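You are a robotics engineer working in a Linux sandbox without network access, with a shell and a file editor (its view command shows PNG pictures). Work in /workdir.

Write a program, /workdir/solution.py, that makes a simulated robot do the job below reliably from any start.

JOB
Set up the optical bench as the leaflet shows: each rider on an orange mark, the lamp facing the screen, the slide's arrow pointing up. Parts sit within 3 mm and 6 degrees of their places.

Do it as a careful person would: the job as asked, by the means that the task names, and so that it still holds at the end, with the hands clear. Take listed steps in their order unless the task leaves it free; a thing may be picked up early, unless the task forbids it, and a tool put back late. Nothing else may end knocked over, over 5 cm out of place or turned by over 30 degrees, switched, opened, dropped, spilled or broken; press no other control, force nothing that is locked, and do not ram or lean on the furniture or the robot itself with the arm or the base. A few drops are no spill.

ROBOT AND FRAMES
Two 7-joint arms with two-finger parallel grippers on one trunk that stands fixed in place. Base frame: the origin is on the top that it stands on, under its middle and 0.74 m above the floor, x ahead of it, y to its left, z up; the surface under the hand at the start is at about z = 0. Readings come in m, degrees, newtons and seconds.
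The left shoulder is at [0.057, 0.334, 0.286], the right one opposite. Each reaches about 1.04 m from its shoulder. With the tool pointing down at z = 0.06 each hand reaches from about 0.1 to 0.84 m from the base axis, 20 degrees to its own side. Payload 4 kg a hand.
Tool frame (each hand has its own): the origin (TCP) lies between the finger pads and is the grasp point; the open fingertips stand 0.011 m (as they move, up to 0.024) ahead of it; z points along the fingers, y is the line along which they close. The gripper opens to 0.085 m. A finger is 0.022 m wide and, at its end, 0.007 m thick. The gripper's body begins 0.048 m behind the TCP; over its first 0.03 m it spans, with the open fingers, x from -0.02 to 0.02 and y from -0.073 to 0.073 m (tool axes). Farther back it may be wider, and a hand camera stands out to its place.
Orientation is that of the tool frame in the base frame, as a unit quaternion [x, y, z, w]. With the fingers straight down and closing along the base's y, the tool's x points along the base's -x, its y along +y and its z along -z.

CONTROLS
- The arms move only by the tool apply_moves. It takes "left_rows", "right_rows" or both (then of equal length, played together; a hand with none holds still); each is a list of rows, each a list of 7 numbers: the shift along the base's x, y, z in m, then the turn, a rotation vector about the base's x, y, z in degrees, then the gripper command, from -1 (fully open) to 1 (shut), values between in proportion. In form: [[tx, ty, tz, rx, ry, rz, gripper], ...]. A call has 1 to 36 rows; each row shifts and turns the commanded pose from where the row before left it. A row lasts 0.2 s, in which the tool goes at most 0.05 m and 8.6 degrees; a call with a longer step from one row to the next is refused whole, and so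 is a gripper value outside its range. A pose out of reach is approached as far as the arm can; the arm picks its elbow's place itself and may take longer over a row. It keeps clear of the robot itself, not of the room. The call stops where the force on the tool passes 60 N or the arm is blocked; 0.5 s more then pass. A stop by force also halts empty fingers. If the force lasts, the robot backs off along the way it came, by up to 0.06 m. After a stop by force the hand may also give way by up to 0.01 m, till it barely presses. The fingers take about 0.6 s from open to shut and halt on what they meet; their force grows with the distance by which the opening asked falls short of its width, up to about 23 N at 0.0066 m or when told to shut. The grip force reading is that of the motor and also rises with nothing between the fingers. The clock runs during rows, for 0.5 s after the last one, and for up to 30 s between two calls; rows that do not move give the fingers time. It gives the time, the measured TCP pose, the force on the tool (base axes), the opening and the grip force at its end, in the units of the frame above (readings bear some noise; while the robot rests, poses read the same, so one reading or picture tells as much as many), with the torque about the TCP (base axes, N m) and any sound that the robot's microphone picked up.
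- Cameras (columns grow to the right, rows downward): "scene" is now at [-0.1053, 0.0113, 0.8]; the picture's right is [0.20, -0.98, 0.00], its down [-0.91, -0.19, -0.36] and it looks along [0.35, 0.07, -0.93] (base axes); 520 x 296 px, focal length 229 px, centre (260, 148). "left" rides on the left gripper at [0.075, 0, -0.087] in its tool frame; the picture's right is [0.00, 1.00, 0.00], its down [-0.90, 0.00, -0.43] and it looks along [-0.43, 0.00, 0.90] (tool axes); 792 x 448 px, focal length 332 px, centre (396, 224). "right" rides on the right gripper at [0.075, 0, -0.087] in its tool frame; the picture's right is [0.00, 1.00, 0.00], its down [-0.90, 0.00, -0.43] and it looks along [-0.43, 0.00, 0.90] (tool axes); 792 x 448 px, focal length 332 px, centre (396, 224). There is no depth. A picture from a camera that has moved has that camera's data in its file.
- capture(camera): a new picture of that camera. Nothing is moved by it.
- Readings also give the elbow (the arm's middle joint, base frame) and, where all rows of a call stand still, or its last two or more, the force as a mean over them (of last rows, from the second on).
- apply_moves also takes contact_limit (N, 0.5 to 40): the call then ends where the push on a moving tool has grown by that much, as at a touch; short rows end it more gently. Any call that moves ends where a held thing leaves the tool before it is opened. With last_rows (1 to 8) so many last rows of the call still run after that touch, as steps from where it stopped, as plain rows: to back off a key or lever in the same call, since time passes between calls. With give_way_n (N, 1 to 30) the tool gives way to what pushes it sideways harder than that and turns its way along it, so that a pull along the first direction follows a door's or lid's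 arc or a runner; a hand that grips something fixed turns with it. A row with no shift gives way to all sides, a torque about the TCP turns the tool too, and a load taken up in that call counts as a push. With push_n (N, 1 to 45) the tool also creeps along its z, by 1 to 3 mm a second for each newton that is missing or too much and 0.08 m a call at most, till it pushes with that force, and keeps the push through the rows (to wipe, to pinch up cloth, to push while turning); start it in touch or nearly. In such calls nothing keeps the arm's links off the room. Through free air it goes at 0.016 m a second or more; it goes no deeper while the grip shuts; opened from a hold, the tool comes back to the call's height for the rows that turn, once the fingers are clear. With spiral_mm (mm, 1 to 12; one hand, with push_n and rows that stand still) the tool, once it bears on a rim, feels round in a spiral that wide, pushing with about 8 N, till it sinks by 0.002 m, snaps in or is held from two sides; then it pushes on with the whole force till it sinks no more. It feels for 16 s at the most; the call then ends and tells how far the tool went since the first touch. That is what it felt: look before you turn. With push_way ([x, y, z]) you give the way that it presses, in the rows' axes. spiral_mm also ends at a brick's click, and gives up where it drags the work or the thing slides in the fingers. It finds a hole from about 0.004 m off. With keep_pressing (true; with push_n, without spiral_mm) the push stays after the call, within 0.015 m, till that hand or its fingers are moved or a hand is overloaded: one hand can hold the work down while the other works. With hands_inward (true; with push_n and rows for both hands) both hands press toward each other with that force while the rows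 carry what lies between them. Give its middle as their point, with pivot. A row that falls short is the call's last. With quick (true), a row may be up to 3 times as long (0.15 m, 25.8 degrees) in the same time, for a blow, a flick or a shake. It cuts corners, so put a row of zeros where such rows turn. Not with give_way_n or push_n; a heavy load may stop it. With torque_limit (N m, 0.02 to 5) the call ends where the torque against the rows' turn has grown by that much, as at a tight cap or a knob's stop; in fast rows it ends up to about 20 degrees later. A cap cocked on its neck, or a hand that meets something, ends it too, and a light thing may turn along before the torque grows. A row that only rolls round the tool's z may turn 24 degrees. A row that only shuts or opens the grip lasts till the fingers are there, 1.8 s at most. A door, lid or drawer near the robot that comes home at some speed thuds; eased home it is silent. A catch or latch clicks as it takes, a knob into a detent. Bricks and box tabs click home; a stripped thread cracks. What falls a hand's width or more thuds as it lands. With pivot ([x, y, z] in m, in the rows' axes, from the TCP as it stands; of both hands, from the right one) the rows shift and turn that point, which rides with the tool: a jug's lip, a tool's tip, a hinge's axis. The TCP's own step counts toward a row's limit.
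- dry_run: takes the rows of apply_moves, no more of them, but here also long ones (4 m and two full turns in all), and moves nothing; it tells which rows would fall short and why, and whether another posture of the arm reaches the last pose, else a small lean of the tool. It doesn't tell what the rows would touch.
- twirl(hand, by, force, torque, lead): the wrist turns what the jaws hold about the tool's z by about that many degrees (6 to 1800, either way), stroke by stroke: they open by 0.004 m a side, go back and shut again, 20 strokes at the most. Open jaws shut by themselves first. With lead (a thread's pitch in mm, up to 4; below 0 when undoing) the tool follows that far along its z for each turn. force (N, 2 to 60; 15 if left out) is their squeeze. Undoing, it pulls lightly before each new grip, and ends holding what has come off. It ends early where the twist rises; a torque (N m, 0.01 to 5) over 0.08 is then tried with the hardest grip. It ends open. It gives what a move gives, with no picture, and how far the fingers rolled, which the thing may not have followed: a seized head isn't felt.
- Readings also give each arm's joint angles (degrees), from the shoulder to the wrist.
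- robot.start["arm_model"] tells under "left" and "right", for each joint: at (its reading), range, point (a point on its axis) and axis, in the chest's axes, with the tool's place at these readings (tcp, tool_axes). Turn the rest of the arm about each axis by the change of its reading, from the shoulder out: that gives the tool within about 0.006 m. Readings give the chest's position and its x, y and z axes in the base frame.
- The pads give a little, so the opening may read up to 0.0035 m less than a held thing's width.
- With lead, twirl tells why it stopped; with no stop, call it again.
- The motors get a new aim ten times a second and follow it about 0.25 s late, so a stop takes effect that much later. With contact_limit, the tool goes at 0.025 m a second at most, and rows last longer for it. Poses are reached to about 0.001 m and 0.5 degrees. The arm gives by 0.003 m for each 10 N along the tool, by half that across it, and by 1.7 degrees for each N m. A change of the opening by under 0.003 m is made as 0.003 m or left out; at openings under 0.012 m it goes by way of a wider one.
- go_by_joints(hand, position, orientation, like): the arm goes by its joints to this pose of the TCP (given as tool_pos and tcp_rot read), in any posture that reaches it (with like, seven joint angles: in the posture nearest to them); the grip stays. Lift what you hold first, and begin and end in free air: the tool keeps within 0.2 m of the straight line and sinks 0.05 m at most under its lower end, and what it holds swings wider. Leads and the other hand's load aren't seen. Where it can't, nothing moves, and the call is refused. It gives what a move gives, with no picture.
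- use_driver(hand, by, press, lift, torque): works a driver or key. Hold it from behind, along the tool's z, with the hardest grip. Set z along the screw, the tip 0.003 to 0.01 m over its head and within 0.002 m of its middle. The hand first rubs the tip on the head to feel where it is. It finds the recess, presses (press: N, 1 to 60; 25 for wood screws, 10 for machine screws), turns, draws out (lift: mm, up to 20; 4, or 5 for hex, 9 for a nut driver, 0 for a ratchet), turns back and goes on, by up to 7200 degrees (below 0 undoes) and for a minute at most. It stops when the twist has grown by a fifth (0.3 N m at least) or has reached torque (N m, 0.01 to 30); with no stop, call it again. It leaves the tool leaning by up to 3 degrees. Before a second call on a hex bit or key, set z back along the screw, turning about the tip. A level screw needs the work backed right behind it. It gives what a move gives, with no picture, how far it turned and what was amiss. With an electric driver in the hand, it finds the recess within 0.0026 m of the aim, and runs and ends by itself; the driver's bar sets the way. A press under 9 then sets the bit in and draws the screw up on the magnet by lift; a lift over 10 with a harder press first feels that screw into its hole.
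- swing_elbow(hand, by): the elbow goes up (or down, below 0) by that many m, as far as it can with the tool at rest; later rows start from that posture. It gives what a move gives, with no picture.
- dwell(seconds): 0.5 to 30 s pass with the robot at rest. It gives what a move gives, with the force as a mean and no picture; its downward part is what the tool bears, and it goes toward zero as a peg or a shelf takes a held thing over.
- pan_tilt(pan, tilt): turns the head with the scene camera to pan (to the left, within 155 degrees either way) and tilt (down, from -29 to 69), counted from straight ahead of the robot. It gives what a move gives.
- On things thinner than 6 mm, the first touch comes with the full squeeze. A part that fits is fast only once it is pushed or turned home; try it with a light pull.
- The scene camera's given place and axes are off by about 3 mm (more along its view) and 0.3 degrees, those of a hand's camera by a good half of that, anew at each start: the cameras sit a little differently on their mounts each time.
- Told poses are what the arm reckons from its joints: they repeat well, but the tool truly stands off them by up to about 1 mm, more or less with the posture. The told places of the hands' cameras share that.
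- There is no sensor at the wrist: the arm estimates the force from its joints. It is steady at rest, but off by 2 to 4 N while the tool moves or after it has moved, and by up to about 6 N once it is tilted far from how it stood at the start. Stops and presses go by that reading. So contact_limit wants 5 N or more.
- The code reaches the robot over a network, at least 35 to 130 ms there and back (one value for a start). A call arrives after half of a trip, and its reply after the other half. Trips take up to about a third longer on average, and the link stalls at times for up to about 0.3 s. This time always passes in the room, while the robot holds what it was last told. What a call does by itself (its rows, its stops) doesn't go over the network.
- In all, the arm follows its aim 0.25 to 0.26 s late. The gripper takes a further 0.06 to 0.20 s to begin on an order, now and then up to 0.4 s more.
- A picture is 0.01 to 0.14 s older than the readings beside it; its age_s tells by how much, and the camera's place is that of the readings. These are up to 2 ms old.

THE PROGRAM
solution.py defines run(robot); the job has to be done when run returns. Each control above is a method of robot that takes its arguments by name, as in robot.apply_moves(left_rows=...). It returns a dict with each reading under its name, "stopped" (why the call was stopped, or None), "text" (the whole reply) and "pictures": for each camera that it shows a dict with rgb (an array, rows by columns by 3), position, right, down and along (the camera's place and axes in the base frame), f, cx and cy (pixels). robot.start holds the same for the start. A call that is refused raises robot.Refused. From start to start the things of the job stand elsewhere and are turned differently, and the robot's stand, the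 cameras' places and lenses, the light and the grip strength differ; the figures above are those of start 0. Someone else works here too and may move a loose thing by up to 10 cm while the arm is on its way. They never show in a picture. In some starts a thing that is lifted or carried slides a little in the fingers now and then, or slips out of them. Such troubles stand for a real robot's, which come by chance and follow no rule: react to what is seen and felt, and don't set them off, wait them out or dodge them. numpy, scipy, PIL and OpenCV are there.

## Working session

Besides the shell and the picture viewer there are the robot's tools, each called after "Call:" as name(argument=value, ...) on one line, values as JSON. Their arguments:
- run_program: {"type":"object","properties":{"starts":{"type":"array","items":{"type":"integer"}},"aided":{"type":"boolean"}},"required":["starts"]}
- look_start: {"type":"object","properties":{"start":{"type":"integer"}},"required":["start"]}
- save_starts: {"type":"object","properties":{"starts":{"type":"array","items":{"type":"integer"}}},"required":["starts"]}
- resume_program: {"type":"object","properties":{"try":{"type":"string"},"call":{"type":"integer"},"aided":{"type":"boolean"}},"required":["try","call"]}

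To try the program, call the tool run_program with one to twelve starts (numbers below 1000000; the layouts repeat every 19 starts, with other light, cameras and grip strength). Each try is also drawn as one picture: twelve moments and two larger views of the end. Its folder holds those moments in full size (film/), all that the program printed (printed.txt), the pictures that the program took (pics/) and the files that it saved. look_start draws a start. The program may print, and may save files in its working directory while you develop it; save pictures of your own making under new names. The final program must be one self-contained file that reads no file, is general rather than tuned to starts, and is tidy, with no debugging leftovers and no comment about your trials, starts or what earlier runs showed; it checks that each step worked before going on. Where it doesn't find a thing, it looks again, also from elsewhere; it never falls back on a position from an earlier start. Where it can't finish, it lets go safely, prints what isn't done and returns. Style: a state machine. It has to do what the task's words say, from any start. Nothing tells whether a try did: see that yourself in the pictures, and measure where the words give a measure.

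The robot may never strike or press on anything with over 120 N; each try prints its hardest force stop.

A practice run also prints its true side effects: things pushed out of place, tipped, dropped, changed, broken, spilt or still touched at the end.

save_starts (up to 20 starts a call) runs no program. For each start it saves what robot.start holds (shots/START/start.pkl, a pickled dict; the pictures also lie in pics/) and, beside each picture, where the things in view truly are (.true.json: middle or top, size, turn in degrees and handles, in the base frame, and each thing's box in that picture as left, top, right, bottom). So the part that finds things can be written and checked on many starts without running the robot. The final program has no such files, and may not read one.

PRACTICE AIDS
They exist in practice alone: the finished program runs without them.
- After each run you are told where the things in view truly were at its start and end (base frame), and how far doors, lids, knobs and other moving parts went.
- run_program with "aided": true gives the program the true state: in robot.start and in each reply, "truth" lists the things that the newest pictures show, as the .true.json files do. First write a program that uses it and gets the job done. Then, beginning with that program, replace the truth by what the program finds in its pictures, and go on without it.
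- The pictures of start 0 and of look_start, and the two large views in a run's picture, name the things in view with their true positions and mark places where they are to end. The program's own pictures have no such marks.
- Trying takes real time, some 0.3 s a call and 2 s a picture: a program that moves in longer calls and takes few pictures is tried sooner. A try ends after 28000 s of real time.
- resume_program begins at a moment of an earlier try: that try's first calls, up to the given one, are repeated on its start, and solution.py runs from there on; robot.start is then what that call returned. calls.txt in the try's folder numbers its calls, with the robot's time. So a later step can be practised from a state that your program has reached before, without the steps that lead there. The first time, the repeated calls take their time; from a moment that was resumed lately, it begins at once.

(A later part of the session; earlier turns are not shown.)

```bash
cd /workdir && cat src/h_job.py; cat dev.py
```

```text
# ---------------------------------------------------------------- the job

class State(Enum):
    SURVEY = auto()
    SEARCH = auto()
    CHOOSE = auto()
    APPROACH = auto()
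    GRASP = auto()
    CARRY = auto()
    HAND_OVER = auto()
    ALIGN = auto()
    INSERT = auto()
    TRIM = auto()
    RELEASE = auto()
    CHECK = auto()
    SET_DOWN = auto()
    RECOVER = auto()
    FINISH = auto()
    DONE = auto()


# Rounds of looks at the table, for the left hand and mirrored for the right:
# the camera's place, its bearing and how far it looks up from straight down.
OUTLOOKS = [[((0.40, 0.22, 0.42), 0, 22), ((0.25, 0.12, 0.42), 0, 10), ((0.27, 0.40, 0.42), 0, 12)],
            [((0.18, 0.30, 0.36), 20, 18), ((0.33, 0.10, 0.36), 60, 20), ((0.36, 0.42, 0.38), -80, 20)],
            [((0.20, 0.08, 0.32), -20, 5), ((0.20, 0.42, 0.32), 30, 10), ((0.40, 0.30, 0.36), 10, 8)]]
MARGINS = (3 * MM, 1.5 * MM, 0.0)
POISE = 3 * MM
MOST_TRIES = 7
MOST_SETBACKS = 25


class Job:
    """The state machine. Each state's method does its work and returns the next state."""

    def __init__(self, robot):
        self.rig, self.bench = Rig(robot), Bench()
        self.views, self.round, self.inspected = [], 0, False
        self.tries, self.setbacks, self.shunned = Counter(), 0, []
        self.step = self.part = self.visit = self.held = self.pinch = None
        self.margin, self.observing, self.handed = MARGINS[0], False, 0
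        self.ways_out = {hand: [] for hand in HANDS}

    def run(self):
        state = State.SURVEY
        while state is not State.DONE:
            try:
                state = getattr(self, state.name.lower())()
            except (Setback, self.rig.robot.Refused) as setback:
                print(f"{state.name.lower()}: {setback}")
                self.setbacks += 1
                state = State.RECOVER if self.setbacks < MOST_SETBACKS else State.FINISH

    # ---- helpers

    def planner(self):
        return Planner(self.bench.things(), self.bench.goal(self.step), {hand: self.rig.joints(hand) for hand in HANDS})

    def load(self):
        """The held part, if any, in the base frame."""
        return [self.held.at(self.rig.tool(self.held.hand) @ self.held.pose)] if self.held else []

    def travel(self, hand, goal, joints):
        holding = self.held is not None and self.held.hand == hand
        self.rig.travel(hand, goal, joints, self.bench.things() + self.load() * (not holding), self.held if holding else None)

    def withdraw(self, hand):
        """Takes the hand back to free air the way that it came."""
        while self.ways_out[hand]:
            self.rig.move(hand, self.ways_out[hand].pop(0), 0.006, 25)

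    def park(self, hand):
        self.withdraw(hand)
        self.travel(hand, REST[hand], rest_posture(hand))

    def cameras(self, hand):
        """Fresh views: from the other hand if it is observing, and last from this one."""
        return self.rig.look(*[OTHER[hand]] * self.observing, hand)

    def follow_held(self, views):
        """Finds the held part anew in the fingers."""
        sighting = follow(self.held, views, self.bench.things())
        if sighting.merit < 0.4:
            raise Setback(f"the {self.held.name} isn't seen in the fingers")
        self.held = sighting.body

    # ---- finding and choosing

    def survey(self):
        """Looks the whole table over."""
        self.views, self.round = [], 0
        return State.SEARCH

    def search(self):
        """Takes one more round of looks, and finds what all of them show."""
        self.observing = False
        for hand in sorted(HANDS, key=lambda side: self.rig.tool(side)[1, 3] * SIDE[side]):
            self.park(hand)
        for hand in HANDS:
            self.rig.grip(hand, OPEN)
            views = [view for outlook in OUTLOOKS[self.round] for view in self.look_from(hand, *outlook)]
            if views and hand not in self.rig.table_colour:
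                self.rig.calibrate(hand, views)
            self.views += views
            self.park(hand)
        self.round += 1
        found = self.bench.take_stock(self.views)
        self.inspected = True
        if self.round < len(OUTLOOKS) and (not found or any(map(self.bench.missing, KINDS))):
            return State.SEARCH
        return State.CHOOSE if found else State.FINISH

    def look_from(self, hand, position, bearing, rise):
        ahead = spin(Z * bearing * SIDE[hand] * DEG) @ X
        along = ahead * np.sin(rise * DEG) - Z * np.cos(rise * DEG)
        tool = facing(np.multiply(position, (1, SIDE[hand], 1)), along, ahead) @ inverse(self.rig.mount[hand])
        joints, _ = best_postures(hand, [tool], self.bench.things() + TRUNK, self.rig.joints(hand))
        if joints is None:
            return []
        self.travel(hand, tool, joints[0])
        return self.rig.look(hand)

    def choose(self):
        """Takes up the first step of the leaflet that is still open, and plans how to take its part."""
        bench = self.bench
        for self.step in STEPS:
            parts = [body for body in bench.loose if body.name == self.step.name]
            ready = self.step not in bench.seated and self.step.seat in (None, *bench.seated)
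            if ready and parts and self.tries[self.step] < MOST_TRIES:
                for self.margin in MARGINS:
                    plan = self.planner().picking(parts, self.margin, self.shunned)
                    if plan is not None:
                        self.part, self.visit = plan
                        self.tries[self.step] += 1
                        return State.APPROACH
        return State.FINISH if self.inspected else State.SURVEY

    # ---- taking a part

    def approach(self):
        """Comes over the part and down to it, finding it anew at each halt."""
        hand, views = self.visit.hand, []
        self.observing = False
        self.park(OTHER[hand])
        self.rig.grip(hand, self.visit.opening)
        self.travel(hand, self.visit.above, self.visit.joints[0])
        for halt in ("above", "hover"):
            if halt == "hover":
                self.ways_out[hand] = [self.visit.above]
                self.rig.move(hand, self.visit.hover, 0.006, 10)
            views += self.rig.look(hand)
            if self.bench.disturbed(views[-1:]):
                print("a part has been moved")
                return State.SURVEY
            sighting = follow(self.part, views, self.bench.things(self.part))
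            if sighting.merit > 0.5 and not self.replan_visit(sighting.body.pose):
                self.withdraw(hand)
                return State.CHOOSE
        return State.GRASP

    def replan_visit(self, found):
        """Moves the part to where it was found, and the planned grip along with it. False if that grip won't do now."""
        old, part = self.visit, self.part
        twins = [found @ twin for twin in KINDS[part.name].relabellings()]
        found = min(twins, key=lambda twin: angle_between(twin, part.pose))
        tool, part.pose = clear_of_floor(found @ inverse(part.pose) @ old.tool, old.width, self.bench.things()), found
        obstacles = self.planner().obstacles(old.hand, part)
        self.visit = plan_visit(old.hand, part, tool, old.width, obstacles, old.joints[0], self.margin - 1.5 * MM)
        if self.visit is None or angle_between(tool, old.tool) > 20:
            return False
        self.rig.grip(old.hand, self.visit.opening)
        return True

    def grasp(self):
        """Shuts the fingers on the part, lifts it, and sees how it sits in them."""
        rig, visit, hand = self.rig, self.visit, self.visit.hand
        self.inspected, self.handed = False, 0
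        self.shunned.append(visit.tool)
        rig.move(hand, visit.hover, 0.006, 10)
        self.ways_out[hand] = [visit.hover, visit.above]
        self.reach(visit)
        self.pinch_part(visit)
        self.bench.loose.remove(self.part)
        self.held = self.part.at(inverse(rig.tool(hand)) @ self.part.pose, hand)
        self.ways_out[hand] = [visit.raised]
        self.withdraw(hand)
        self.follow_held(rig.look(hand))
        return State.CARRY

    def reach(self, visit):
        """Brings the open fingers round the part; round a flat one, they feel for the floor first."""
        rig, hand = self.rig, visit.hand
        rig.move(hand, backed(visit.tool, 4 * MM), 0.003, 9)
        if bite(self.part.shape, inverse(self.part.pose) @ visit.tool, visit.width) > 3.5 * MM:
            if not rig.feel(hand, visit.tool, 0.002, 9):
                rig.move(hand, backed(rig.tool(hand), 1.5 * MM))
        else:
            rig.feel(hand, shifted(visit.tool, -Z * 6 * MM), 0.001, 7)
            growth = finger_advance(visit.width) - finger_advance(visit.opening)
            rig.move(hand, backed(rig.tool(hand), growth + 0.8 * MM))

    def pinch_part(self, visit):
        self.rig.grip(visit.hand, visit.width + 3 * MM, visit.width - 2 * MM, 0)
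        self.pinch = visit.width
        if not -6 * MM < self.rig.width(visit.hand) - visit.width < 4 * MM:
            self.rig.grip(visit.hand, visit.opening)
            raise Setback(f"the fingers didn't meet the {self.step.name} as expected")

    # ---- bringing it to its seat

    def plan_seating(self):
        for self.margin in MARGINS:
            plan = self.planner().placing(self.held, self.pinch, self.margin)
            if plan is not None:
                _, self.held, self.visit = plan
                return True
        return False

    def carry(self):
        """Brings the part over its seat, and the other hand's camera to where it shows the two best."""
        hand = self.held.hand
        self.observing = False
        self.park(OTHER[hand])
        if not self.plan_seating():
            return State.HAND_OVER if self.handed < 2 else State.SET_DOWN
        self.travel(hand, self.visit.raised, self.visit.joints[-1])
        for tool, joints in self.observers()[:3]:
            with contextlib.suppress(Setback):
                self.travel(OTHER[hand], tool, joints)
                self.observing = True
                break
        return State.ALIGN

    def observers(self):
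        """Poses and postures for the other hand, by how well both cameras would then gauge the part against its seat."""
        rig, visit, hand, other = self.rig, self.visit, self.held.hand, OTHER[self.held.hand]
        rig.grip(other, OPEN)
        entry, poised = self.bench.entry(self.step), self.poised()
        obstacles = self.bench.things() + TRUNK + self.load() + rig.arm(hand)
        for tool, joints in zip(visit.poses(), visit.joints):
            obstacles += arm_bodies(hand, joints, tool) + [Body("hand", hand_at(visit.opening), tool)]
        options = []
        for cost, _, tool, joints in viewpoints(other, entry[:3, 3] + Z * 0.01, rig.mount[other], obstacles, rig.joints(other),
                                                (0.17, 0.21, 0.26, 0.33), (22, 36, 50))[:30]:
            tools = {hand: poised, other: tool}
            result = self.stack_fit([rig.eye(other, tools, visit.joints[2]), rig.eye(hand, tools, joints)]).foresee()
            doubt = result.doubt(self.held, self.bench.seated.get(self.step.seat, self.bench.rail))
            options.append((length(doubt * (1, 1, 0.5, 0.015, 0.015, 0.015)) / MM + 0.03 * cost, tool, joints))
        return [option[1:] for option in sorted(options, key=lambda option: option[0])]

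    def seating_tool(self):
        return self.bench.goal(self.step) @ inverse(self.held.pose)

    def poised(self):
        """The tool pose that holds the part just above the mouth of its seat."""
        return shifted(self.seating_tool(), Z * (KINDS[self.step.name].depth + POISE))

    def stack_fit(self, views):
        """A Fit of the held part and the stack that it goes on. The last view, from the holding hand, sets the frame."""
        entry, shape = self.bench.entry(self.step), self.held.shape
        free = self.bench.stack_freedoms(self.step.stack()[:-1], entry)
        free[self.held] = freedom(self.held.pose @ pose((0, 0, shape.low[2])), 3, 3)
        drifting = {view: freedom(entry, 1.5, 0.3) for view in views[:-1]}
        return Fit(free, views, self.bench.things(), drifting, entry[:3, 3])

    def gauge(self):
        """Measures where the held part and its seat are. Returns the tool's pose at that moment."""
        views = self.cameras(self.held.hand)
        self.follow_held(views)
        result = self.stack_fit(views).run((8, 5, 3, 3, 2, 2))
        self.bench.restack()
        if result.support(self.bench.seated.get(self.step.seat, self.bench.rail)) < 0.25:
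            raise Setback(f"the seat of the {self.step.name} isn't seen")
        return views[-1].tools[self.held.hand]

    def align(self):
        """Lines the part up with its seat, just above the mouth."""
        hand = self.held.hand
        self.gauge()
        if not self.plan_seating() or angle_between(self.visit.tool, self.rig.tool(hand)) > 20:
            return State.CARRY
        self.rig.move(hand, shifted(self.poised(), Z * 0.02), 0.008)
        self.ways_out[hand] = [self.visit.raised]
        for _ in range(4):
            self.rig.creep(hand, self.poised())
            tool = self.gauge()
            tip = pose((0, 0, self.held.shape.low[2]))
            now, wanted = tool @ self.held.pose @ tip, self.poised() @ self.held.pose @ tip
            if length((now - wanted)[:2, 3]) < 0.5 * MM and angle_between(now, wanted) < 1.2:
                break
        return State.INSERT

    def insert(self):
        """Lowers the part until it rests, and sees how far it went in."""
        hand, depth = self.held.hand, KINDS[self.step.name].depth
        for limit in (7, 10, 14):
            self.rig.feel(hand, shifted(self.seating_tool(), -Z * 0.5 * MM), 0.0012, limit)
            short = (self.gauge() @ self.held.pose - self.bench.goal(self.step))[2, 3]
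            if short < 1.5 * MM:
                return State.TRIM
            if short > depth - 5 * MM:
                break
        raise Setback(f"the {self.step.name} stopped {short / MM:.0f} mm short of its seat")

    def trim(self):
        """Slides the rider onto its mark, by itself or by the part that stands in it."""
        hand = self.held.hand
        for _ in range(3):
            tool = self.rig.tool(hand)
            off = (self.bench.off_mark(self.step) if self.step.seat
                   else (inverse(self.bench.place(self.step)) @ tool @ self.held.pose)[0, 3])
            if abs(off) < (1.0 if self.step.seat is None else 1.7) * MM:
                break
            self.rig.feel(hand, shifted(tool, -self.bench.rail.pose[:3, 0] * off + Z * 0.3 * MM), 0.001, 9)
            self.gauge()
        return State.RELEASE

    def release(self):
        hand = self.held.hand
        self.plan_seating()
        tool = self.rig.tool(hand)
        self.part, self.held = self.held.at(tool @ self.held.pose), None
        self.rig.grip(hand, self.pinch - 2 * MM, self.pinch + 3 * MM, self.visit.opening)
        self.ways_out[hand] = [backed(tool, BACK_OFF), self.visit.above]
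        self.bench.loose.append(self.part)
        self.withdraw(hand)
        return State.CHECK

    def check(self):
        """Sees that the part stays in its place now that it has been let go."""
        bench, step, part = self.bench, self.step, self.part
        views, entry = self.cameras(self.visit.hand), bench.entry(step)
        free = bench.stack_freedoms(step.stack()[:-1], entry)
        free[part] = freedom(entry, 2, 3, list(free.values())[-1])
        drifting = {view: freedom(entry, 1.5, 0.3) for view in views[:-1]}
        result = Fit(free, views, bench.things(), drifting, entry[:3, 3]).run()
        if judge(part, result, views, bench.things()).merit < 0.4:
            print(f"the {step.name} isn't seen in its place")
            return State.SURVEY
        if bench.sits(part, step, 0) and (step.seat or abs((inverse(bench.place(step)) @ part.pose)[0, 3]) < 1.8 * MM):
            bench.loose.remove(part)
            bench.seated[step], self.shunned = part, []
        else:
            print(f"the {step.name} doesn't sit right")
        bench.restack()
        return State.CHOOSE

    # ---- detours

    def hand_over(self):
        """Passes the part to the other hand, in a grip that can seat it."""
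        rig, giver, taker = self.rig, self.held.hand, OTHER[self.held.hand]
        plans = (self.planner().hand_over(self.held, self.pinch, margin) for margin in MARGINS)
        plan = next((plan for plan in plans if plan is not None), None)
        if plan is None:
            return State.SET_DOWN
        given, joints, visit = plan
        self.handed += 1
        grasp = inverse(given @ self.held.pose) @ visit.tool
        self.travel(giver, given, joints)
        rig.grip(taker, visit.opening)
        self.travel(taker, visit.above, visit.joints[0])
        self.ways_out[taker], self.observing = [visit.above], True
        for distance in (BACK_OFF, 0.0):
            views = self.cameras(taker)
            self.follow_held(views)
            tool = views[-1].placed(self.held) @ grasp
            if apart(tool, visit.tool) > 8 * MM or angle_between(tool, visit.tool) > 12:
                raise Setback(f"the {self.step.name} has shifted in the fingers")
            rig.move(taker, backed(tool, distance), 0.004, 9)
        opening = min(self.pinch + 0.014, OPEN)
        self.pinch_part(visit)
        self.held, self.ways_out[taker] = self.held.at(inverse(grasp), taker), []
        rig.grip(giver, opening)
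        self.ways_out[giver] = [backed(rig.tool(giver), 0.07)]
        self.withdraw(giver)
        self.follow_held(self.cameras(taker))
        return State.CARRY

    def set_down(self):
        """Lays the part on a free spot of the table."""
        hand = self.held.hand
        self.park(OTHER[hand])
        visit = self.planner().laying(self.held, self.pinch)
        if visit is None:
            raise Setback(f"there is no room to lay the {self.held.name} down")
        self.travel(hand, visit.raised, visit.joints[-1])
        self.ways_out[hand] = [visit.raised]
        self.rig.move(hand, shifted(visit.tool, Z * 0.02), 0.005, 8)
        self.rig.feel(hand, shifted(visit.tool, -Z * 0.01), 0.001, 7)
        self.held = None
        self.rig.grip(hand, self.pinch + 2 * MM, visit.opening)
        self.ways_out[hand] = [visit.hover, visit.above]
        self.withdraw(hand)
        return State.SURVEY

    def recover(self):
        """Gets the hands clear after a setback, and goes on from what they hold."""
        for hand in sorted(HANDS, key=lambda side: self.held is not None and self.held.hand == side):
            self.withdraw(hand)
        if self.held is None:
            return State.SURVEY
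        hand = self.held.hand
        sighting = follow(self.held, self.rig.look(hand), self.bench.things())
        if sighting.merit > 0.4:
            self.held = sighting.body
            self.tries[self.step] += 1
            return State.CARRY if self.tries[self.step] < MOST_TRIES else State.SET_DOWN
        if self.rig.width(hand) > 5 * MM:
            return State.SET_DOWN
        print(f"the {self.held.name} has slipped out")
        self.held = None
        return State.SURVEY

    def finish(self):
        """Lets go safely, clears the hands away, and tells what isn't done."""
        chores = [self.set_down] * (self.held is not None) + [partial(self.park, hand) for hand in HANDS]
        for chore in chores:
            with contextlib.suppress(Setback, self.rig.robot.Refused):
                chore()
        open_steps = [str(step) for step in STEPS if step not in self.bench.seated]
        print("not done: " + ", ".join(open_steps) if open_steps else "the bench is set up")
        return State.DONE


def run(robot):
    Job(robot).run()
# ---- development wrapper
import time as _time, pickle as _pickle, traceback as _tb
np.set_printoptions(precision=2, suppress=True, linewidth=200)
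_LOG = None; _T0 = _time.time(); _TRUTH = []; _NPIC = [0]; _JOB = [None]; _TIMES = Counter()
def L(*a): print('%5.0f' % (_time.time() - _T0), *a, file=_LOG, flush=True)
def show(T): return 'p=%s r=%s' % (np.round(T[:3, 3] / MM, 1), np.round(Rotation.from_matrix(T[:3, :3]).as_euler('xyz', degrees=True), 1))
class Spy:
    def __init__(s, robot):
        s.r = robot; s.Refused = robot.Refused; s.start = robot.start; s.n = 0
    def __getattr__(s, name):
        def call(**k):
            t = _time.time()
            try: rep = getattr(s.r, name)(**k)
            except s.r.Refused as e:
                L('   REFUSED', name, str(e)[:200]); raise
            s.n += 1; _TIMES[name] += _time.time() - t; _TIMES[name + '#'] += 1
            if name == 'capture':
                _NPIC[0] = s.n
                if rep.get('truth'): _TRUTH[:] = rep['truth']
            elif rep.get('stopped'):
                L('   STOPPED', s.n, name, rep['stopped'][:160], 'F', rep['left_force'], rep['right_force'])
            return rep
        return call
def terr(body, world):
    c = carry(world, body.shape.middle); T = [t for t in _TRUTH if t['name'].endswith(body.name)]
    if not T: return ''
    t = min(T, key=lambda t: length(c - t['centre']))
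    dy = (heading(world) - t['yaw'] + (90 if body.name in ('slide', 'screen') else 0) + 90) % 180 - 90
    return '[%s err %s yaw %.1f tilt %.1f/%s]' % (body.name, np.round((c - t['centre']) / MM, 1), dy, np.degrees(np.arccos(min(1, world[2, 2]))), t['tilt'])
def dump(tag, views, bodies, **extra):
    def B(b): return (b.name, b.pose, b.hand, None if b.name in KINDS else ([(q.corners / MM, int(q.paint)) for q in b.shape.solids], b.shape.spacing))
    j = _JOB[0]
    _pickle.dump(dict(views=[dict(n=v.n, hand=v.hand, camera=v.camera, tools=v.tools, widths=v.widths, joints=v.joints, bal=j.rig.table_colour.get(v.hand)) for v in views],
                      bodies=[B(b) for b in bodies], things=[B(b) for b in j.bench.things()], marks=j.bench.marks, truth=list(_TRUTH), **extra), open('d%04d_%s.pkl' % (_NPIC[0], tag), 'wb'))
_look = Rig.look
def look(self, *hands):
    vs = _look(self, *hands)
    for k, (h, v) in enumerate(zip(hands, vs)):
        v.hand = h; v.n = self.robot.n - len(hands) + 1 + k; v.widths = {s: self.width(s) for s in HANDS}; v.joints = self.joints(OTHER[h])
    return vs
Rig.look = look
_follow = follow
def follow(body, views, known):
    s = _follow(body, views, known)
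    L('   follow', [v.n for v in views], body.name, body.hand, 'sup %.2f match %.2f shown %d' % (s.support, s.match, s.shown), 'moved', np.round((s.body.middle - body.middle) / MM, 1), '%.1f' % angle_between(s.body.pose, body.pose), terr(s.body, views[-1].placed(s.body)))
    dump('follow', views, [body, s.body]); return s
_run = Fit.run
def frun(self, *a):
    before = {b: b.pose for b in self.free}
    r = _run(self, *a)
    if self.focus is not None:
        j = _JOB[0]; v = self.views[-1]; bs = list(self.free); top = bs[-1]
        rel = inverse(j.bench.goal(j.step)) @ v.placed(top)
        L('   stack', [v.n for v in self.views], 'rel', show(rel), 'doubt', np.round(self.doubt(top, bs[-2])[:3] / MM, 2), ' '.join('%s s%s' % (b.name, '/'.join('%.2f' % self.support(b, w) for w in self.views)) for b in bs), ' '.join(terr(b, v.placed(b)) for b in bs[-2:]))
        dump('stack', self.views, bs, before=list(before.values()), step=STEPS.index(j.step))
    return r
Fit.run = frun
_stock = Bench.take_stock
def stock(self, views):
    r = _stock(self, views)
    L('   stock', r, 'seated', [STEPS.index(s) for s in self.seated], 'missing', [n for n in KINDS if self.missing(n)], 'marks', self.marks and np.round(np.array(self.marks) / MM, 1), [b.name for b in self.fixtures])
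    for b in self.loose: L('     loose', b.name, show(b.pose))
    dump('stock', views, self.loose, seated=[STEPS.index(s) for s in self.seated]); return r
Bench.take_stock = stock
def wrap(name):
    f = getattr(Job, name)
    def g(self):
        L(name.upper(), self.step if name != 'choose' else '', 'call', self.rig.robot.n)
        try: r = f(self)
        except Setback as e:
            L('   SETBACK', e); raise
        if (name == 'choose' and r is State.APPROACH) or (name == 'carry' and r is State.ALIGN):
            v = self.visit; L('   visit', v.hand, 'w %.0f open %.0f lean %.0f cost %.1f margin %.1f' % (v.width / MM, v.opening / MM, lean(v.tool), v.cost, self.margin / MM), show(v.tool), 'obs' * self.observing)
        if name == 'grasp': L('   width %.1f' % (self.rig.width(self.held.hand) / MM))
        return r
    setattr(Job, name, g)
for _s in State:
    if _s is not State.DONE: wrap(_s.name.lower())
def run(robot):
    global _LOG
    _LOG = open('log.txt', 'w'); job = _JOB[0] = Job(Spy(robot))
    try: job.run()
    except Exception:
        L(_tb.format_exc()); print(_tb.format_exc()[-600:])
    L('END', dict(_TIMES), 'clock', job.rig.reading.get('clock'))
```

```bash
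cd /workdir && cat ld.py sh.py build.py; ls runs/010_start7 | head -5; grep -n "REFUSED\|SETBACK\|visit" runs/010_start7/log.txt | cut -c1-190 | head -70
```

```text
from dv import *
import glob,sys,time
def mkb(t):
    n,p,h,so=t
    return Body(n,KINDS[n].shape if so is None else Shape([Solid(c,Paint(q)) for c,q in so[0]],so[1]),p,h)
def rundir(r): return glob.glob(f'/workdir/runs/{r}*')[0] if isinstance(r,str) else r
def loadv(R,d):
    caps=[int(l.split()[0]) for l in open(R+'/calls.txt') if l.strip().endswith('capture')]
    F=sorted((x for x in glob.glob(R+'/pics/*.png') if not x.split('/')[-1].startswith('000')),key=lambda x:int(x.split('/')[-1].split('_')[0]))
    f=F[d['k'] if 'k' in d else caps.index(d['n'])][:-4]; assert f.endswith(d['hand']),(f,d['n']); p=json.load(open(f+'.json')); p['rgb']=np.array(Image.open(f+'.png').convert('RGB'))
    if 'f' not in p: print(p.keys())
    h=d['hand']; robot=[Body('hand',hand_at(d['widths'][k]),np.eye(4),k) for k in HANDS]+arm_bodies(OTHER[h],d['joints'],d['tools'][OTHER[h]])+TRUNK
    v=View(p,d['camera'],d['tools'],robot).balance(d['bal']); v.hand=h; v.n=d['n']; return v
def ld(r,n,tag):
    R=rundir(r); D=pickle.load(open(f'{R}/d{n:04d}_{tag}.pkl','rb'))
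    D['views']=[loadv(R,d) for d in D['views']]; D['bodies']=[mkb(b) for b in D['bodies']]; D['things']=[mkb(b) for b in D['things']]
    return D
def others(D,bodies): return [t for t in D['things'] if not any(t.name==b.name and b.hand is None and length(t.middle-b.middle)<0.015 for b in bodies)]
from ld import *
# usage: sh.py run n:tag ...   shows every view of the dumps with the bodies' outlines
def crop(v,bs,size=420,pad=25,wireit=True):
    P=np.vstack([carry(v.placed(b),b.shape.corners) for b in bs if b.name!='rail'] )
    px=np.clip(v.project(P)[0],0,v.size); c=(px.min(0)+px.max(0))/2; h=(px.max(0)-px.min(0)).max()/2+pad; s=size/(2*h)
    M=np.array([[s,0,-(c[0]-h)*s],[0,s,-(c[1]-h)*s]])
    im=cv2.warpAffine(np.clip(255*(np.clip(v.colour,0,255)/255.)**0.7,0,255).astype(np.uint8),M,(size,size),flags=cv2.INTER_CUBIC)
    if wireit:
        g=(lattice(np.arange(size),np.arange(size))[...,::-1].reshape(-1,2))/s+(c-h)
        d,p,n,w=v.cast(bs+v.robot,g); lab=np.where(w<len(bs),w*20+p,-20).reshape(size,size)
        e=(lab!=np.roll(lab,1,0))|(lab!=np.roll(lab,1,1)); e&=(np.add.outer(np.arange(size),np.arange(size))%3==0); im[e]=(0,255,255)
    im=np.ascontiguousarray(im[::-1,::-1]) if v.camera[2,1]>0 else im
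    cv2.putText(im,str(v.n),(4,16),0,0.5,(255,255,0)); return im
if __name__=='__main__':
    ims=[]
    for a in sys.argv[2:]:
        n,tag=a.split(':'); D=ld(sys.argv[1],int(n),{'f':'follow','s':'stack'}[tag]); bs=D['bodies'][1:]
        ims+=[crop(v,bs) for v in D['views']]
    sheet(ims,4)
import glob,sys
src=''.join(open(f).read() for f in sorted(glob.glob('/workdir/src/*.py')))
open('/workdir/sol.py','w').write(src)
if len(sys.argv)>1:
    extra=''.join('\n\n'+open(f).read() for f in sys.argv[1:] if f!='final')
    open('/workdir/solution.py','w').write(src+extra)
calls.txt
d0013_stock.pkl
d0018_follow.pkl
d0020_follow.pkl
d0026_follow.pkl
15:   82    visit right w 22 open 42 lean 0 cost 0.5 margin 3.0 p=[322.8 238.3  72.5] r=[-179.7   -0.1  -89.5] 
23:  124    visit right w 22 open 42 lean 0 cost 0.2 margin 3.0 p=[138.1 102.8  78.7] r=[179.6  -0.3 -64.9] obs
43:  169    visit right w 22 open 42 lean 0 cost 0.2 margin 3.0 p=[407.9 238.9  72.6] r=[-179.8   -0.3  -89.7] obs
51:  207    visit right w 22 open 42 lean 0 cost 0.3 margin 3.0 p=[169.7  36.7  75.7] r=[180.   -0.  -64.7] obs
71:  257    visit left w 22 open 42 lean 0 cost 0.3 margin 3.0 p=[407.1 328.8  73.5] r=[179.6   0.1  90.1] obs
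79:  304    visit left w 22 open 42 lean 0 cost 0.3 margin 3.0 p=[219.  -68.7  76.2] r=[-179.6   -0.1  -64.7] obs
99:  350    visit left w 22 open 42 lean 15 cost 0.2 margin 3.0 p=[325.5 327.8  71.4] r=[179.8  14.6   0.1] obs
107:  390    visit left w 22 open 42 lean 14 cost 0.3 margin 3.0 p=[ 286.1 -204.7   75.6] r=[-179.6   13.9   25. ] obs
127:  438    visit right w 40 open 60 lean 1 cost 0.2 margin 3.0 p=[ 401.8 -425.6   83.9] r=[-179.7   -0.9  -89.2] obs
135:  489    visit right w 40 open 60 lean 2 cost 0.4 margin 3.0 p=[135.7 105.8 129.3] r=[178.7  -1.  -64.3] obs
145:  607    visit left w 56 open 76 lean 75 cost 0.3 margin 3.0 p=[146.7 104.8 120.8] r=[179.5  74.9  24. ] obs
161:  644    SETBACK the lamp stopped 24 mm short of its seat
165:  666    visit left w 56 open 76 lean 72 cost 0.1 margin 3.0 p=[144.4 103.5 120.8] r=[-176.3   71.7   31.5] obs
171:  678    SETBACK the left hand stopped short: out of reach
175:  698    visit left w 56 open 76 lean 73 cost 0.1 margin 3.0 p=[143.2 102.8 120. ] r=[-177.3   73.    27.3] obs
178:  700    SETBACK the lamp isn't seen in the fingers
193:  810    visit left w 40 open 60 lean 17 cost 0.3 margin 3.0 p=[307.1  45.6  36.6] r=[-162.6   -0.    89.6] 
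201:  843    REFUSED go_by_joints it found no way there; nothing moved
202:  844    REFUSED go_by_joints it found no way there; nothing moved
203:  844    REFUSED go_by_joints it found no way there; nothing moved
204:  849    REFUSED go_by_joints it found no way there; nothing moved
205:  851    REFUSED go_by_joints it found no way there; nothing moved
206:  851    SETBACK no free way for the left arm
210:  853    REFUSED go_by_joints it found no way there; nothing moved
211:  853    REFUSED go_by_joints it found no way there; nothing moved
212:  854    REFUSED go_by_joints it found no way there; nothing moved
213:  854    REFUSED go_by_joints it found no way there; nothing moved
214:  854    REFUSED go_by_joints it found no way there; nothing moved
215:  854    SETBACK no free way for the left arm
219:  856    REFUSED go_by_joints it found no way there; nothing moved
220:  856    REFUSED go_by_joints it found no way there; nothing moved
221:  857    REFUSED go_by_joints it found no way there; nothing moved
222:  857    REFUSED go_by_joints it found no way there; nothing moved
223:  858    REFUSED go_by_joints it found no way there; nothing moved
224:  858    SETBACK no free way for the left arm
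239:  951    visit right w 60 open 80 lean 15 cost 1.0 margin 3.0 p=[ 192.5 -451.5   68.5] r=[-180.    14.7  -74.5] 
247: 1005    visit right w 60 open 80 lean 16 cost 0.4 margin 3.0 p=[168.   38.4 126. ] r=[-179.4   16.4  115.1] obs
261: 1033    visit right w 56 open 76 lean 15 cost 0.2 margin 3.0 p=[ 402.  -339.8   78.3] r=[-179.8   15.3   89.8] obs
269: 1075    visit right w 56 open 76 lean 15 cost 0.2 margin 3.0 p=[217.8 -69.3 127. ] r=[-179.2   15.   115.9] obs
289: 1117    visit right w 16 open 36 lean 15 cost 0.5 margin 3.0 p=[ 274.8 -340.9   62.7] r=[179.7  15.    0. ] obs
297: 1151    visit right w 16 open 36 lean 17 cost 0.2 margin 3.0 p=[ 287.4 -207.   111.1] r=[-178.1   16.4   25.4] obs
317: 1196    visit left w 3 open 23 lean 0 cost 0.4 margin 3.0 p=[496.8 342.3  73.2] r=[179.5   0.   89.8] obs
321: 1210    visit left w 3 open 23 lean 29 cost 0.4 margin 3.0 p=[494.4 351.2  52.4] r=[156.2  17.6  84.9] 
330: 1281    visit left w 3 open 23 lean 0 cost 0.3 margin 3.0 p=[496.8 342.   73.3] r=[179.6  -0.1  89.8] 
338: 1320    visit left w 3 open 23 lean 1 cost 0.6 margin 3.0 p=[171.1  34.6 149.1] r=[179.8   1.2  28.3] obs
354: 1360    SETBACK the slide stopped 34 mm short of its seat
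358: 1395    visit left w 3 open 23 lean 3 cost 0.5 margin 3.0 p=[173.1  35.6 147.9] r=[179.8   3.4  25.6] obs
374: 1429    SETBACK the slide stopped 34 mm short of its seat
378: 1494    visit left w 3 open 23 lean 4 cost 0.4 margin 3.0 p=[171.5  35.  147.3] r=[180.    1.3  24.8] obs
383: 1502    SETBACK the slide isn't seen in the fingers
397: 1665    visit left w 3 open 23 lean 0 cost 0.3 margin 3.0 p=[498.3 239.6  89. ] r=[180.   -0.1  90.3] 
413: 1892    visit left w 3 open 23 lean 0 cost 0.3 margin 3.0 p=[498.4 238.7  88.4] r=[179.9   0.   90.3] 
421: 1956    visit left w 3 open 23 lean 3 cost 0.2 margin 3.0 p=[ 280.1 -205.2  160.7] r=[179.7  -3.3  25.8] obs
424: 1958    SETBACK the screen isn't seen in the fingers
428: 2019    visit left w 3 open 23 lean 1 cost 0.0 margin 3.0 p=[ 283.2 -203.9  161.5] r=[-180.    -0.5   25.6] obs
431: 2021    SETBACK the screen isn't seen in the fingers
435: 2053    visit left w 3 open 23 lean 1 cost 0.0 margin 3.0 p=[ 284.7 -203.4  161.5] r=[-179.5    1.1   25.3] obs
438: 2055    SETBACK the screen isn't seen in the fingers
442: 2103    visit left w 3 open 23 lean 1 cost 0.0 margin 3.0 p=[ 283.3 -204.1  161.3] r=[-179.6   -0.3   25.3] obs
445: 2104    SETBACK the screen isn't seen in the fingers
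449: 2153    visit left w 3 open 23 lean 3 cost 0.0 margin 3.0 p=[ 280.9 -205.1  161. ] r=[-179.7   -2.6   25.4] obs
452: 2154    SETBACK the screen isn't seen in the fingers
456: 2164    SETBACK no free way for the right arm
460: 2179    SETBACK no free way for the right arm
464: 2195    SETBACK no free way for the right arm
468: 2210    SETBACK no free way for the right arm
472: 2226    SETBACK no free way for the right arm
476: 2240    SETBACK no free way for the right arm
480: 2256    SETBACK no free way for the right arm
484: 2273    SETBACK no free way for the right arm
```

```bash
cd /workdir && grep -n "follow.*\(screen\|slide\)" runs/010_start7/log.txt | cut -c1-170 | head -40
```

```text
319: 1209    follow [482] slide None sup 0.48 match 0.48 shown 69 moved [  9.4   2.5 -23.4] 22.5 [slide err [  9.4   2.7 -22.7] yaw 2.5 tilt 23.0/0]
332: 1290    follow [505] slide None sup 0.47 match 0.17 shown 127 moved [ 0.2 -0.  -0.6] 1.4 [slide err [ 0.2 -0.   0.3] yaw 0.6 tilt 0.8/0]
333: 1292    follow [505, 507] slide None sup 0.44 match 0.17 shown 196 moved [0.5 0.2 0.3] 1.0 [slide err [0.7 0.2 0.6] yaw 0.6 tilt 1.4/0]
335: 1305    follow [513] slide left sup 0.68 match 0.10 shown 60 moved [-1.2 -1.9  0.3] 3.3 [slide err [ 0.2 -0.   0.4] yaw -2.6 tilt 0.0/0]
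340: 1322    follow [517, 518] slide left sup 0.71 match 0.44 shown 168 moved [0.5 0.4 0.2] 1.0 [slide err [ 0.5 -0.1  0.7] yaw -1.6 tilt 0.3/0]
342: 1333    follow [524, 525] slide left sup 0.77 match 0.32 shown 146 moved [ 0.8 -0.4 -0.8] 1.2 [slide err [ 0.8 -0.3  0.2] yaw -1.7 tilt 0.8/1]
344: 1341    follow [530, 531] slide left sup 0.77 match 0.32 shown 145 moved [ 0.7 -0.4 -0.8] 1.0 [slide err [ 0.3 -0.4  0.3] yaw -1.6 tilt 0.4/0]
346: 1349    follow [536, 537] slide left sup 0.77 match 0.33 shown 144 moved [ 0.5 -0.5 -0.7] 1.2 [slide err [0.2 0.4 0.2] yaw -1.2 tilt 0.3/1]
348: 1354    follow [540, 541] slide left sup 0.76 match 0.32 shown 146 moved [ 1.  -0.4 -1.5] 1.2 [slide err [ 1.  -0.4  0.2] yaw -1.9 tilt 0.2/0]
352: 1360    follow [543, 544] slide left sup 0.77 match 0.33 shown 144 moved [ 0.8 -0.4 -1.7] 1.1 [slide err [1.3 0.3 0.4] yaw -1.5 tilt 1.0/1]
356: 1365    follow [546] slide left sup 0.81 match 0.00 shown 50 moved [-0.6 -0.   0.4] 1.5 [slide err [-0.4 -1.7 -1.1] yaw -0.4 tilt 1.3/1]
360: 1397    follow [551, 552] slide left sup 0.84 match 0.25 shown 133 moved [ 0.8 -0.2 -0.5] 1.9 [slide err [ 0.2 -1.1  0.1] yaw -1.0 tilt 0.6/1]
362: 1403    follow [555, 556] slide left sup 0.84 match 0.07 shown 123 moved [ 0.1 -0.4 -0.2] 1.0 [slide err [-0.3 -1.  -0.5] yaw -0.8 tilt 0.4/0]
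364: 1408    follow [559, 560] slide left sup 0.84 match 0.08 shown 123 moved [ 0.3 -0.5 -1. ] 1.1 [slide err [ 0.7 -0.6 -0.3] yaw -1.6 tilt 0.1/0]
366: 1415    follow [565, 566] slide left sup 0.80 match 0.08 shown 123 moved [ 0.2 -0.5 -0.7] 1.1 [slide err [-0.  -0.8 -0.6] yaw -0.8 tilt 0.2/1]
368: 1422    follow [571, 572] slide left sup 0.83 match 0.08 shown 124 moved [ 0.2 -0.5 -0.7] 0.0 [slide err [ 0.  -0.1  0.3] yaw -0.7 tilt 0.5/1]
372: 1429    follow [574, 575] slide left sup 0.70 match 0.06 shown 128 moved [ 0.1 -0.7 -0.5] 0.0 [slide err [-0.3 -0.4 -0.7] yaw -1.1 tilt 1.4/1]
376: 1434    follow [577] slide left sup 0.81 match 0.00 shown 34 moved [-0.2  0.2 -0.1] 0.0 [slide err [-0.2 -1.1 -1.8] yaw 0.5 tilt 3.7/0]
380: 1496    follow [586, 587] slide left sup 0.83 match 0.30 shown 52 moved [-0.2 -0.8 -1.8] 0.0 [slide err [-0.5 -0.5  1. ] yaw -1.5 tilt 6.5/0]
382: 1502    follow [590, 591] slide left sup 0.38 match -0.06 shown 6 moved [-1.7 -9.9  9.4] 0.0 [slide err [ -6.    7.5 -10.9] yaw -25.3 tilt 90.1/1]
385: 1506    follow [593] slide left sup 0.00 match -0.01 shown 4 moved [0.  0.6 0. ] 0.0 [slide err [-0.4 -0.9 -0.7] yaw -3.9 tilt 19.0/1]
415: 1906    follow [681] screen None sup 0.88 match 0.23 shown 168 moved [-0.5  0.   1.5] 0.3 [screen err [ 0.9 -0.3 -0.5] yaw 0.2 tilt 0.3/0]
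416: 1908    follow [681, 683] screen None sup 0.82 match 0.21 shown 333 moved [0.2 0.4 0.5] 0.6 [screen err [1.1 0.1 0. ] yaw 0.2 tilt 0.4/0]
418: 1919    follow [689] screen left sup 0.83 match 0.12 shown 94 moved [ 0.6 -0.5 -0.2] 3.2 [screen err [0.5 1.2 0.5] yaw -0.7 tilt 2.9/0]
423: 1958    follow [694, 695] screen left sup 0.44 match -0.30 shown 195 moved [-1.6  0.1  0.5] 3.0 [screen err [ 0.8 -0.9 -0. ] yaw -0.3 tilt 3.0/3]
426: 1959    follow [696] screen left sup 0.66 match -0.09 shown 90 moved [-1.8  0.1  0.7] 2.8 [screen err [ 0.7 -1.  -0.3] yaw -0.3 tilt 2.8/3]
430: 2021    follow [703, 704] screen left sup 0.49 match -0.30 shown 176 moved [-0.1  0.  -0.2] 0.4 [screen err [ 0.6 -1.  -0.1] yaw -0.3 tilt 3.2/3]
433: 2022    follow [705] screen left sup 0.69 match -0.08 shown 92 moved [-0.6  0.   0.1] 1.7 [screen err [ 0.2 -1.3 -0.4] yaw -0.0 tilt 4.5/3]
437: 2055    follow [711, 712] screen left sup 0.36 match -0.44 shown 216 moved [1.4 0.  1. ] 3.2 [screen err [ 1.  -0.5 -1.5] yaw 0.4 tilt 3.4/2]
440: 2056    follow [713] screen left sup 0.68 match -0.11 shown 93 moved [ 0.8  0.  -0.2] 1.4 [screen err [ 0.5 -0.8 -0.2] yaw 0.5 tilt 1.5/2]
444: 2104    follow [716, 717] screen left sup 0.31 match -0.37 shown 261 moved [ 0.2  0.  -0.3] 0.2 [screen err [ 0.6 -0.7 -0. ] yaw 0.4 tilt 1.5/2]
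447: 2106    follow [718] screen left sup 0.72 match -0.11 shown 107 moved [ 1.2  0.  -0.3] 2.3 [screen err [ 1.5 -0.3  0. ] yaw 0.4 tilt 3.8/2]
451: 2154    follow [723, 724] screen left sup 0.50 match -0.38 shown 178 moved [-1.2 -0.1  0.2] 2.4 [screen err [ 0.4 -0.7 -0.2] yaw 0.2 tilt 1.5/2]
454: 2156    follow [725] screen left sup 0.72 match -0.11 shown 94 moved [ 0. -0. -0.] 0.3 [screen err [ 1.5 -0.2  0.1] yaw 0.2 tilt 3.9/2]
458: 2172    follow [726] screen left sup 0.71 match -0.10 shown 94 moved [-0.2 -0.   0.1] 0.3 [screen err [ 1.4 -0.3  0. ] yaw 0.3 tilt 3.6/2]
462: 2188    follow [727] screen left sup 0.71 match -0.11 shown 94 moved [ 0.1  0.  -0. ] 0.2 [screen err [ 1.5 -0.3 -0. ] yaw 0.3 tilt 3.8/2]
466: 2203    follow [728] screen left sup 0.68 match -0.06 shown 121 moved [ 0.5  0.  -0.2] 0.8 [screen err [ 1.9 -0.1  0.3] yaw 0.3 tilt 4.5/2]
470: 2218    follow [729] screen left sup 0.73 match -0.10 shown 94 moved [-0.7 -0.   0.2] 1.2 [screen err [ 1.3 -0.3 -0. ] yaw 0.3 tilt 3.3/2]
474: 2233    follow [730] screen left sup 0.74 match -0.11 shown 92 moved [-0.6 -0.   0.2] 1.1 [screen err [ 0.8 -0.6 -0.2] yaw 0.2 tilt 2.3/2]
478: 2248    follow [731] screen left sup 0.69 match -0.11 shown 94 moved [ 1.   0.  -0.3] 1.8 [screen err [ 1.7 -0.2  0.1] yaw 0.3 tilt 4.1/2]
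```

```bash
cd /workdir && python sh.py 010 695:f 717:f 689:f 513:f 518:f 2>&1 | tail -3
```

```text
(no output)
```

View /workdir/pics/a.png

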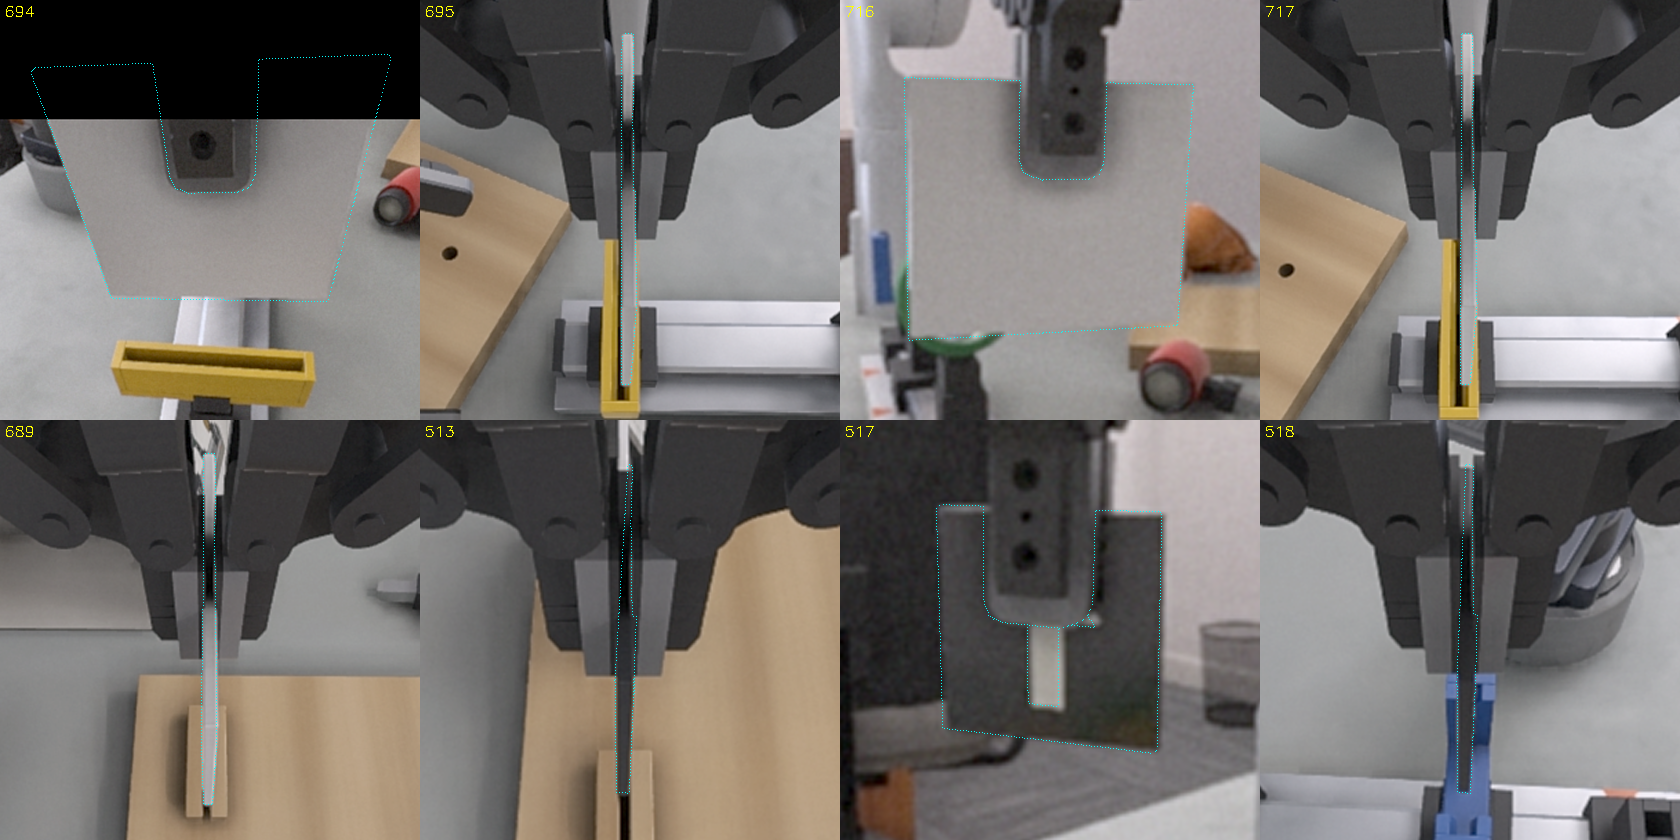

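```bash
cd /workdir && grep "follow.*\(rider\|lamp\|frame\|lens\|clip\) \(left\|right\)" runs/010_start7/log.txt | awk '{ $2=""; print }' | cut -c1-150 | awk 'NR<=75' | grep -v "moved \[ *-\?0\.[0-9]* *-\?0\.[0-9]* *-\?0\.[0-9 ]*\] [01]\." ; cat runs/010_start7/printed.txt | tail -5; ls runs/010_start7 | grep -v pkl; ls runs
```

```text
209  [75, 76] rider right sup 0.92 match 0.27 shown 147 moved [-0. 0. 4.6] 0.7 [rider err [ 0.7 1.4 -0.4] yaw 0.3 tilt 0.9/1]
376  [173] rider left sup 0.93 match 0.58 shown 89 moved [-1. -0. -0.1] 1.1 [rider err [ 0. -1.2 -0.2] yaw -0.3 tilt 0.5/0]
462  [224] lamp right sup 0.84 match 0.48 shown 109 moved [ 1.2 -1. -1.8] 1.8 [lamp err [4.8 1.6 0.3] yaw 0.4 tilt 8.2/2]
491  [230, 231] lamp right sup 0.82 match 0.31 shown 198 moved [-0.2 5.2 4.4] 12.2 [lamp err [ 0.4 1.4 -0.4] yaw -0.3 tilt 12.0/12]
559  [237, 238] lamp right sup 0.84 match 0.28 shown 284 moved [1.3 0.5 0.6] 0.9 [lamp err [ 1.3 0.6 -0.5] yaw -0.2 tilt 32.4/32]
579  [246, 247] lamp left sup 0.69 match 0.19 shown 268 moved [-1.5 -0.2 0.6] 0.7 [lamp err [ 0.6 0.6 -0.3] yaw 0.1 tilt 32.5/32]
609  [252, 253] lamp left sup 0.63 match 0.03 shown 207 moved [ 0.1 -0.4 -0.2] 2.4 [lamp err [ 1.6 -0.6 -1.2] yaw -1.9 tilt 0.7/0]
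628  [265, 266] lamp left sup 0.64 match 0.02 shown 209 moved [-0. -1. -0.5] 4.8 [lamp err [ 1.8 0.7 -1.2] yaw -6.6 tilt 1.8/1]
644  [275, 276] lamp left sup 0.52 match 0.01 shown 225 moved [-0.2 0.3 0.3] 2.3 [lamp err [ 1.8 1.7 -1. ] yaw -8.7 tilt 0.4/3]
649  [278] lamp left sup 0.45 match 0.01 shown 74 moved [ 0.1 0.9 -0.3] 5.1 [lamp err [ 3.1 1.4 -1.1] yaw -3.8 tilt 3.1/0]
668  [281, 282] lamp left sup 0.66 match 0.00 shown 169 moved [-0.5 0.5 1.4] 3.2 [lamp err [ 1.9 0.4 -0.9] yaw -2.3 tilt 1.0/0]
675  [285, 286] lamp left sup 0.69 match 0.02 shown 116 moved [ 0. 0.1 -0.1] 3.1 [lamp err [ 1.8 0.1 -0.8] yaw -1.1 tilt 2.4/1]
682  [289] lamp left sup 0.52 match 0.02 shown 31 moved [ 1.7 -0.1 -2.8] 9.6 [lamp err [ 4.4 1.6 -1.7] yaw -0.9 tilt 7.4/1]
700  [292, 293] lamp left sup 0.35 match 0.02 shown 18 moved [ 0.9 -0.1 0.4] 16.2 [lamp err [ 4.2 1.5 -2.8] yaw 0.2 tilt 12.6/1]
701  [294] lamp left sup 0.37 match 0.04 shown 17 moved [0.9 0.1 0.5] 16.3 [lamp err [ 4.3 1.3 -2.9] yaw -0.3 tilt 12.6/1]
852  [333] lamp left sup 0.88 match 0.38 shown 128 moved [0.3 0.9 4.9] 4.3 [lamp err [-0.4 -0.6 -0.2] yaw -1.2 tilt 18.6/20]
1007  [373, 374] frame right sup 0.91 match 0.36 shown 184 moved [ 2.2 -0.2 5.9] 1.3 [frame err [-0.5 -1.2 -0.2] yaw -0.2 tilt 1.3/1]
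1063  [400] lens right sup 0.61 match 0.16 shown 136 moved [-1. 0.3 -0.1] 0.6 [lens err [-0.9 -0.3 -1.3] yaw -0.4 tilt 0.4/0]
1140  [442] clip right sup 0.60 match 0.20 shown 113 moved [0.2 0.3 0.6] 2.7 [clip err [ 0.2 1.7 -1.1] yaw 0.2 tilt 2.9/2]
set_down: no free way for the right arm
set_down: no free way for the right arm
set_down: no free way for the right arm
set_down: no free way for the right arm
not done: lamp at mark 1, slide at mark 2, screen at mark 4
calls.txt
film
film.png
log.txt
pics
printed.txt
solution.py
002_start1
003_start0
004_start6
005_start16
006_start0
006_start1
006_start10
006_start11
006_start2
006_start3
006_start4
006_start5
006_start6
006_start7
006_start8
006_start9
007_start12
007_start13
007_start14
007_start15
007_start16
007_start17
007_start18
008_start3
009_start7
010_start7
011_start7
```

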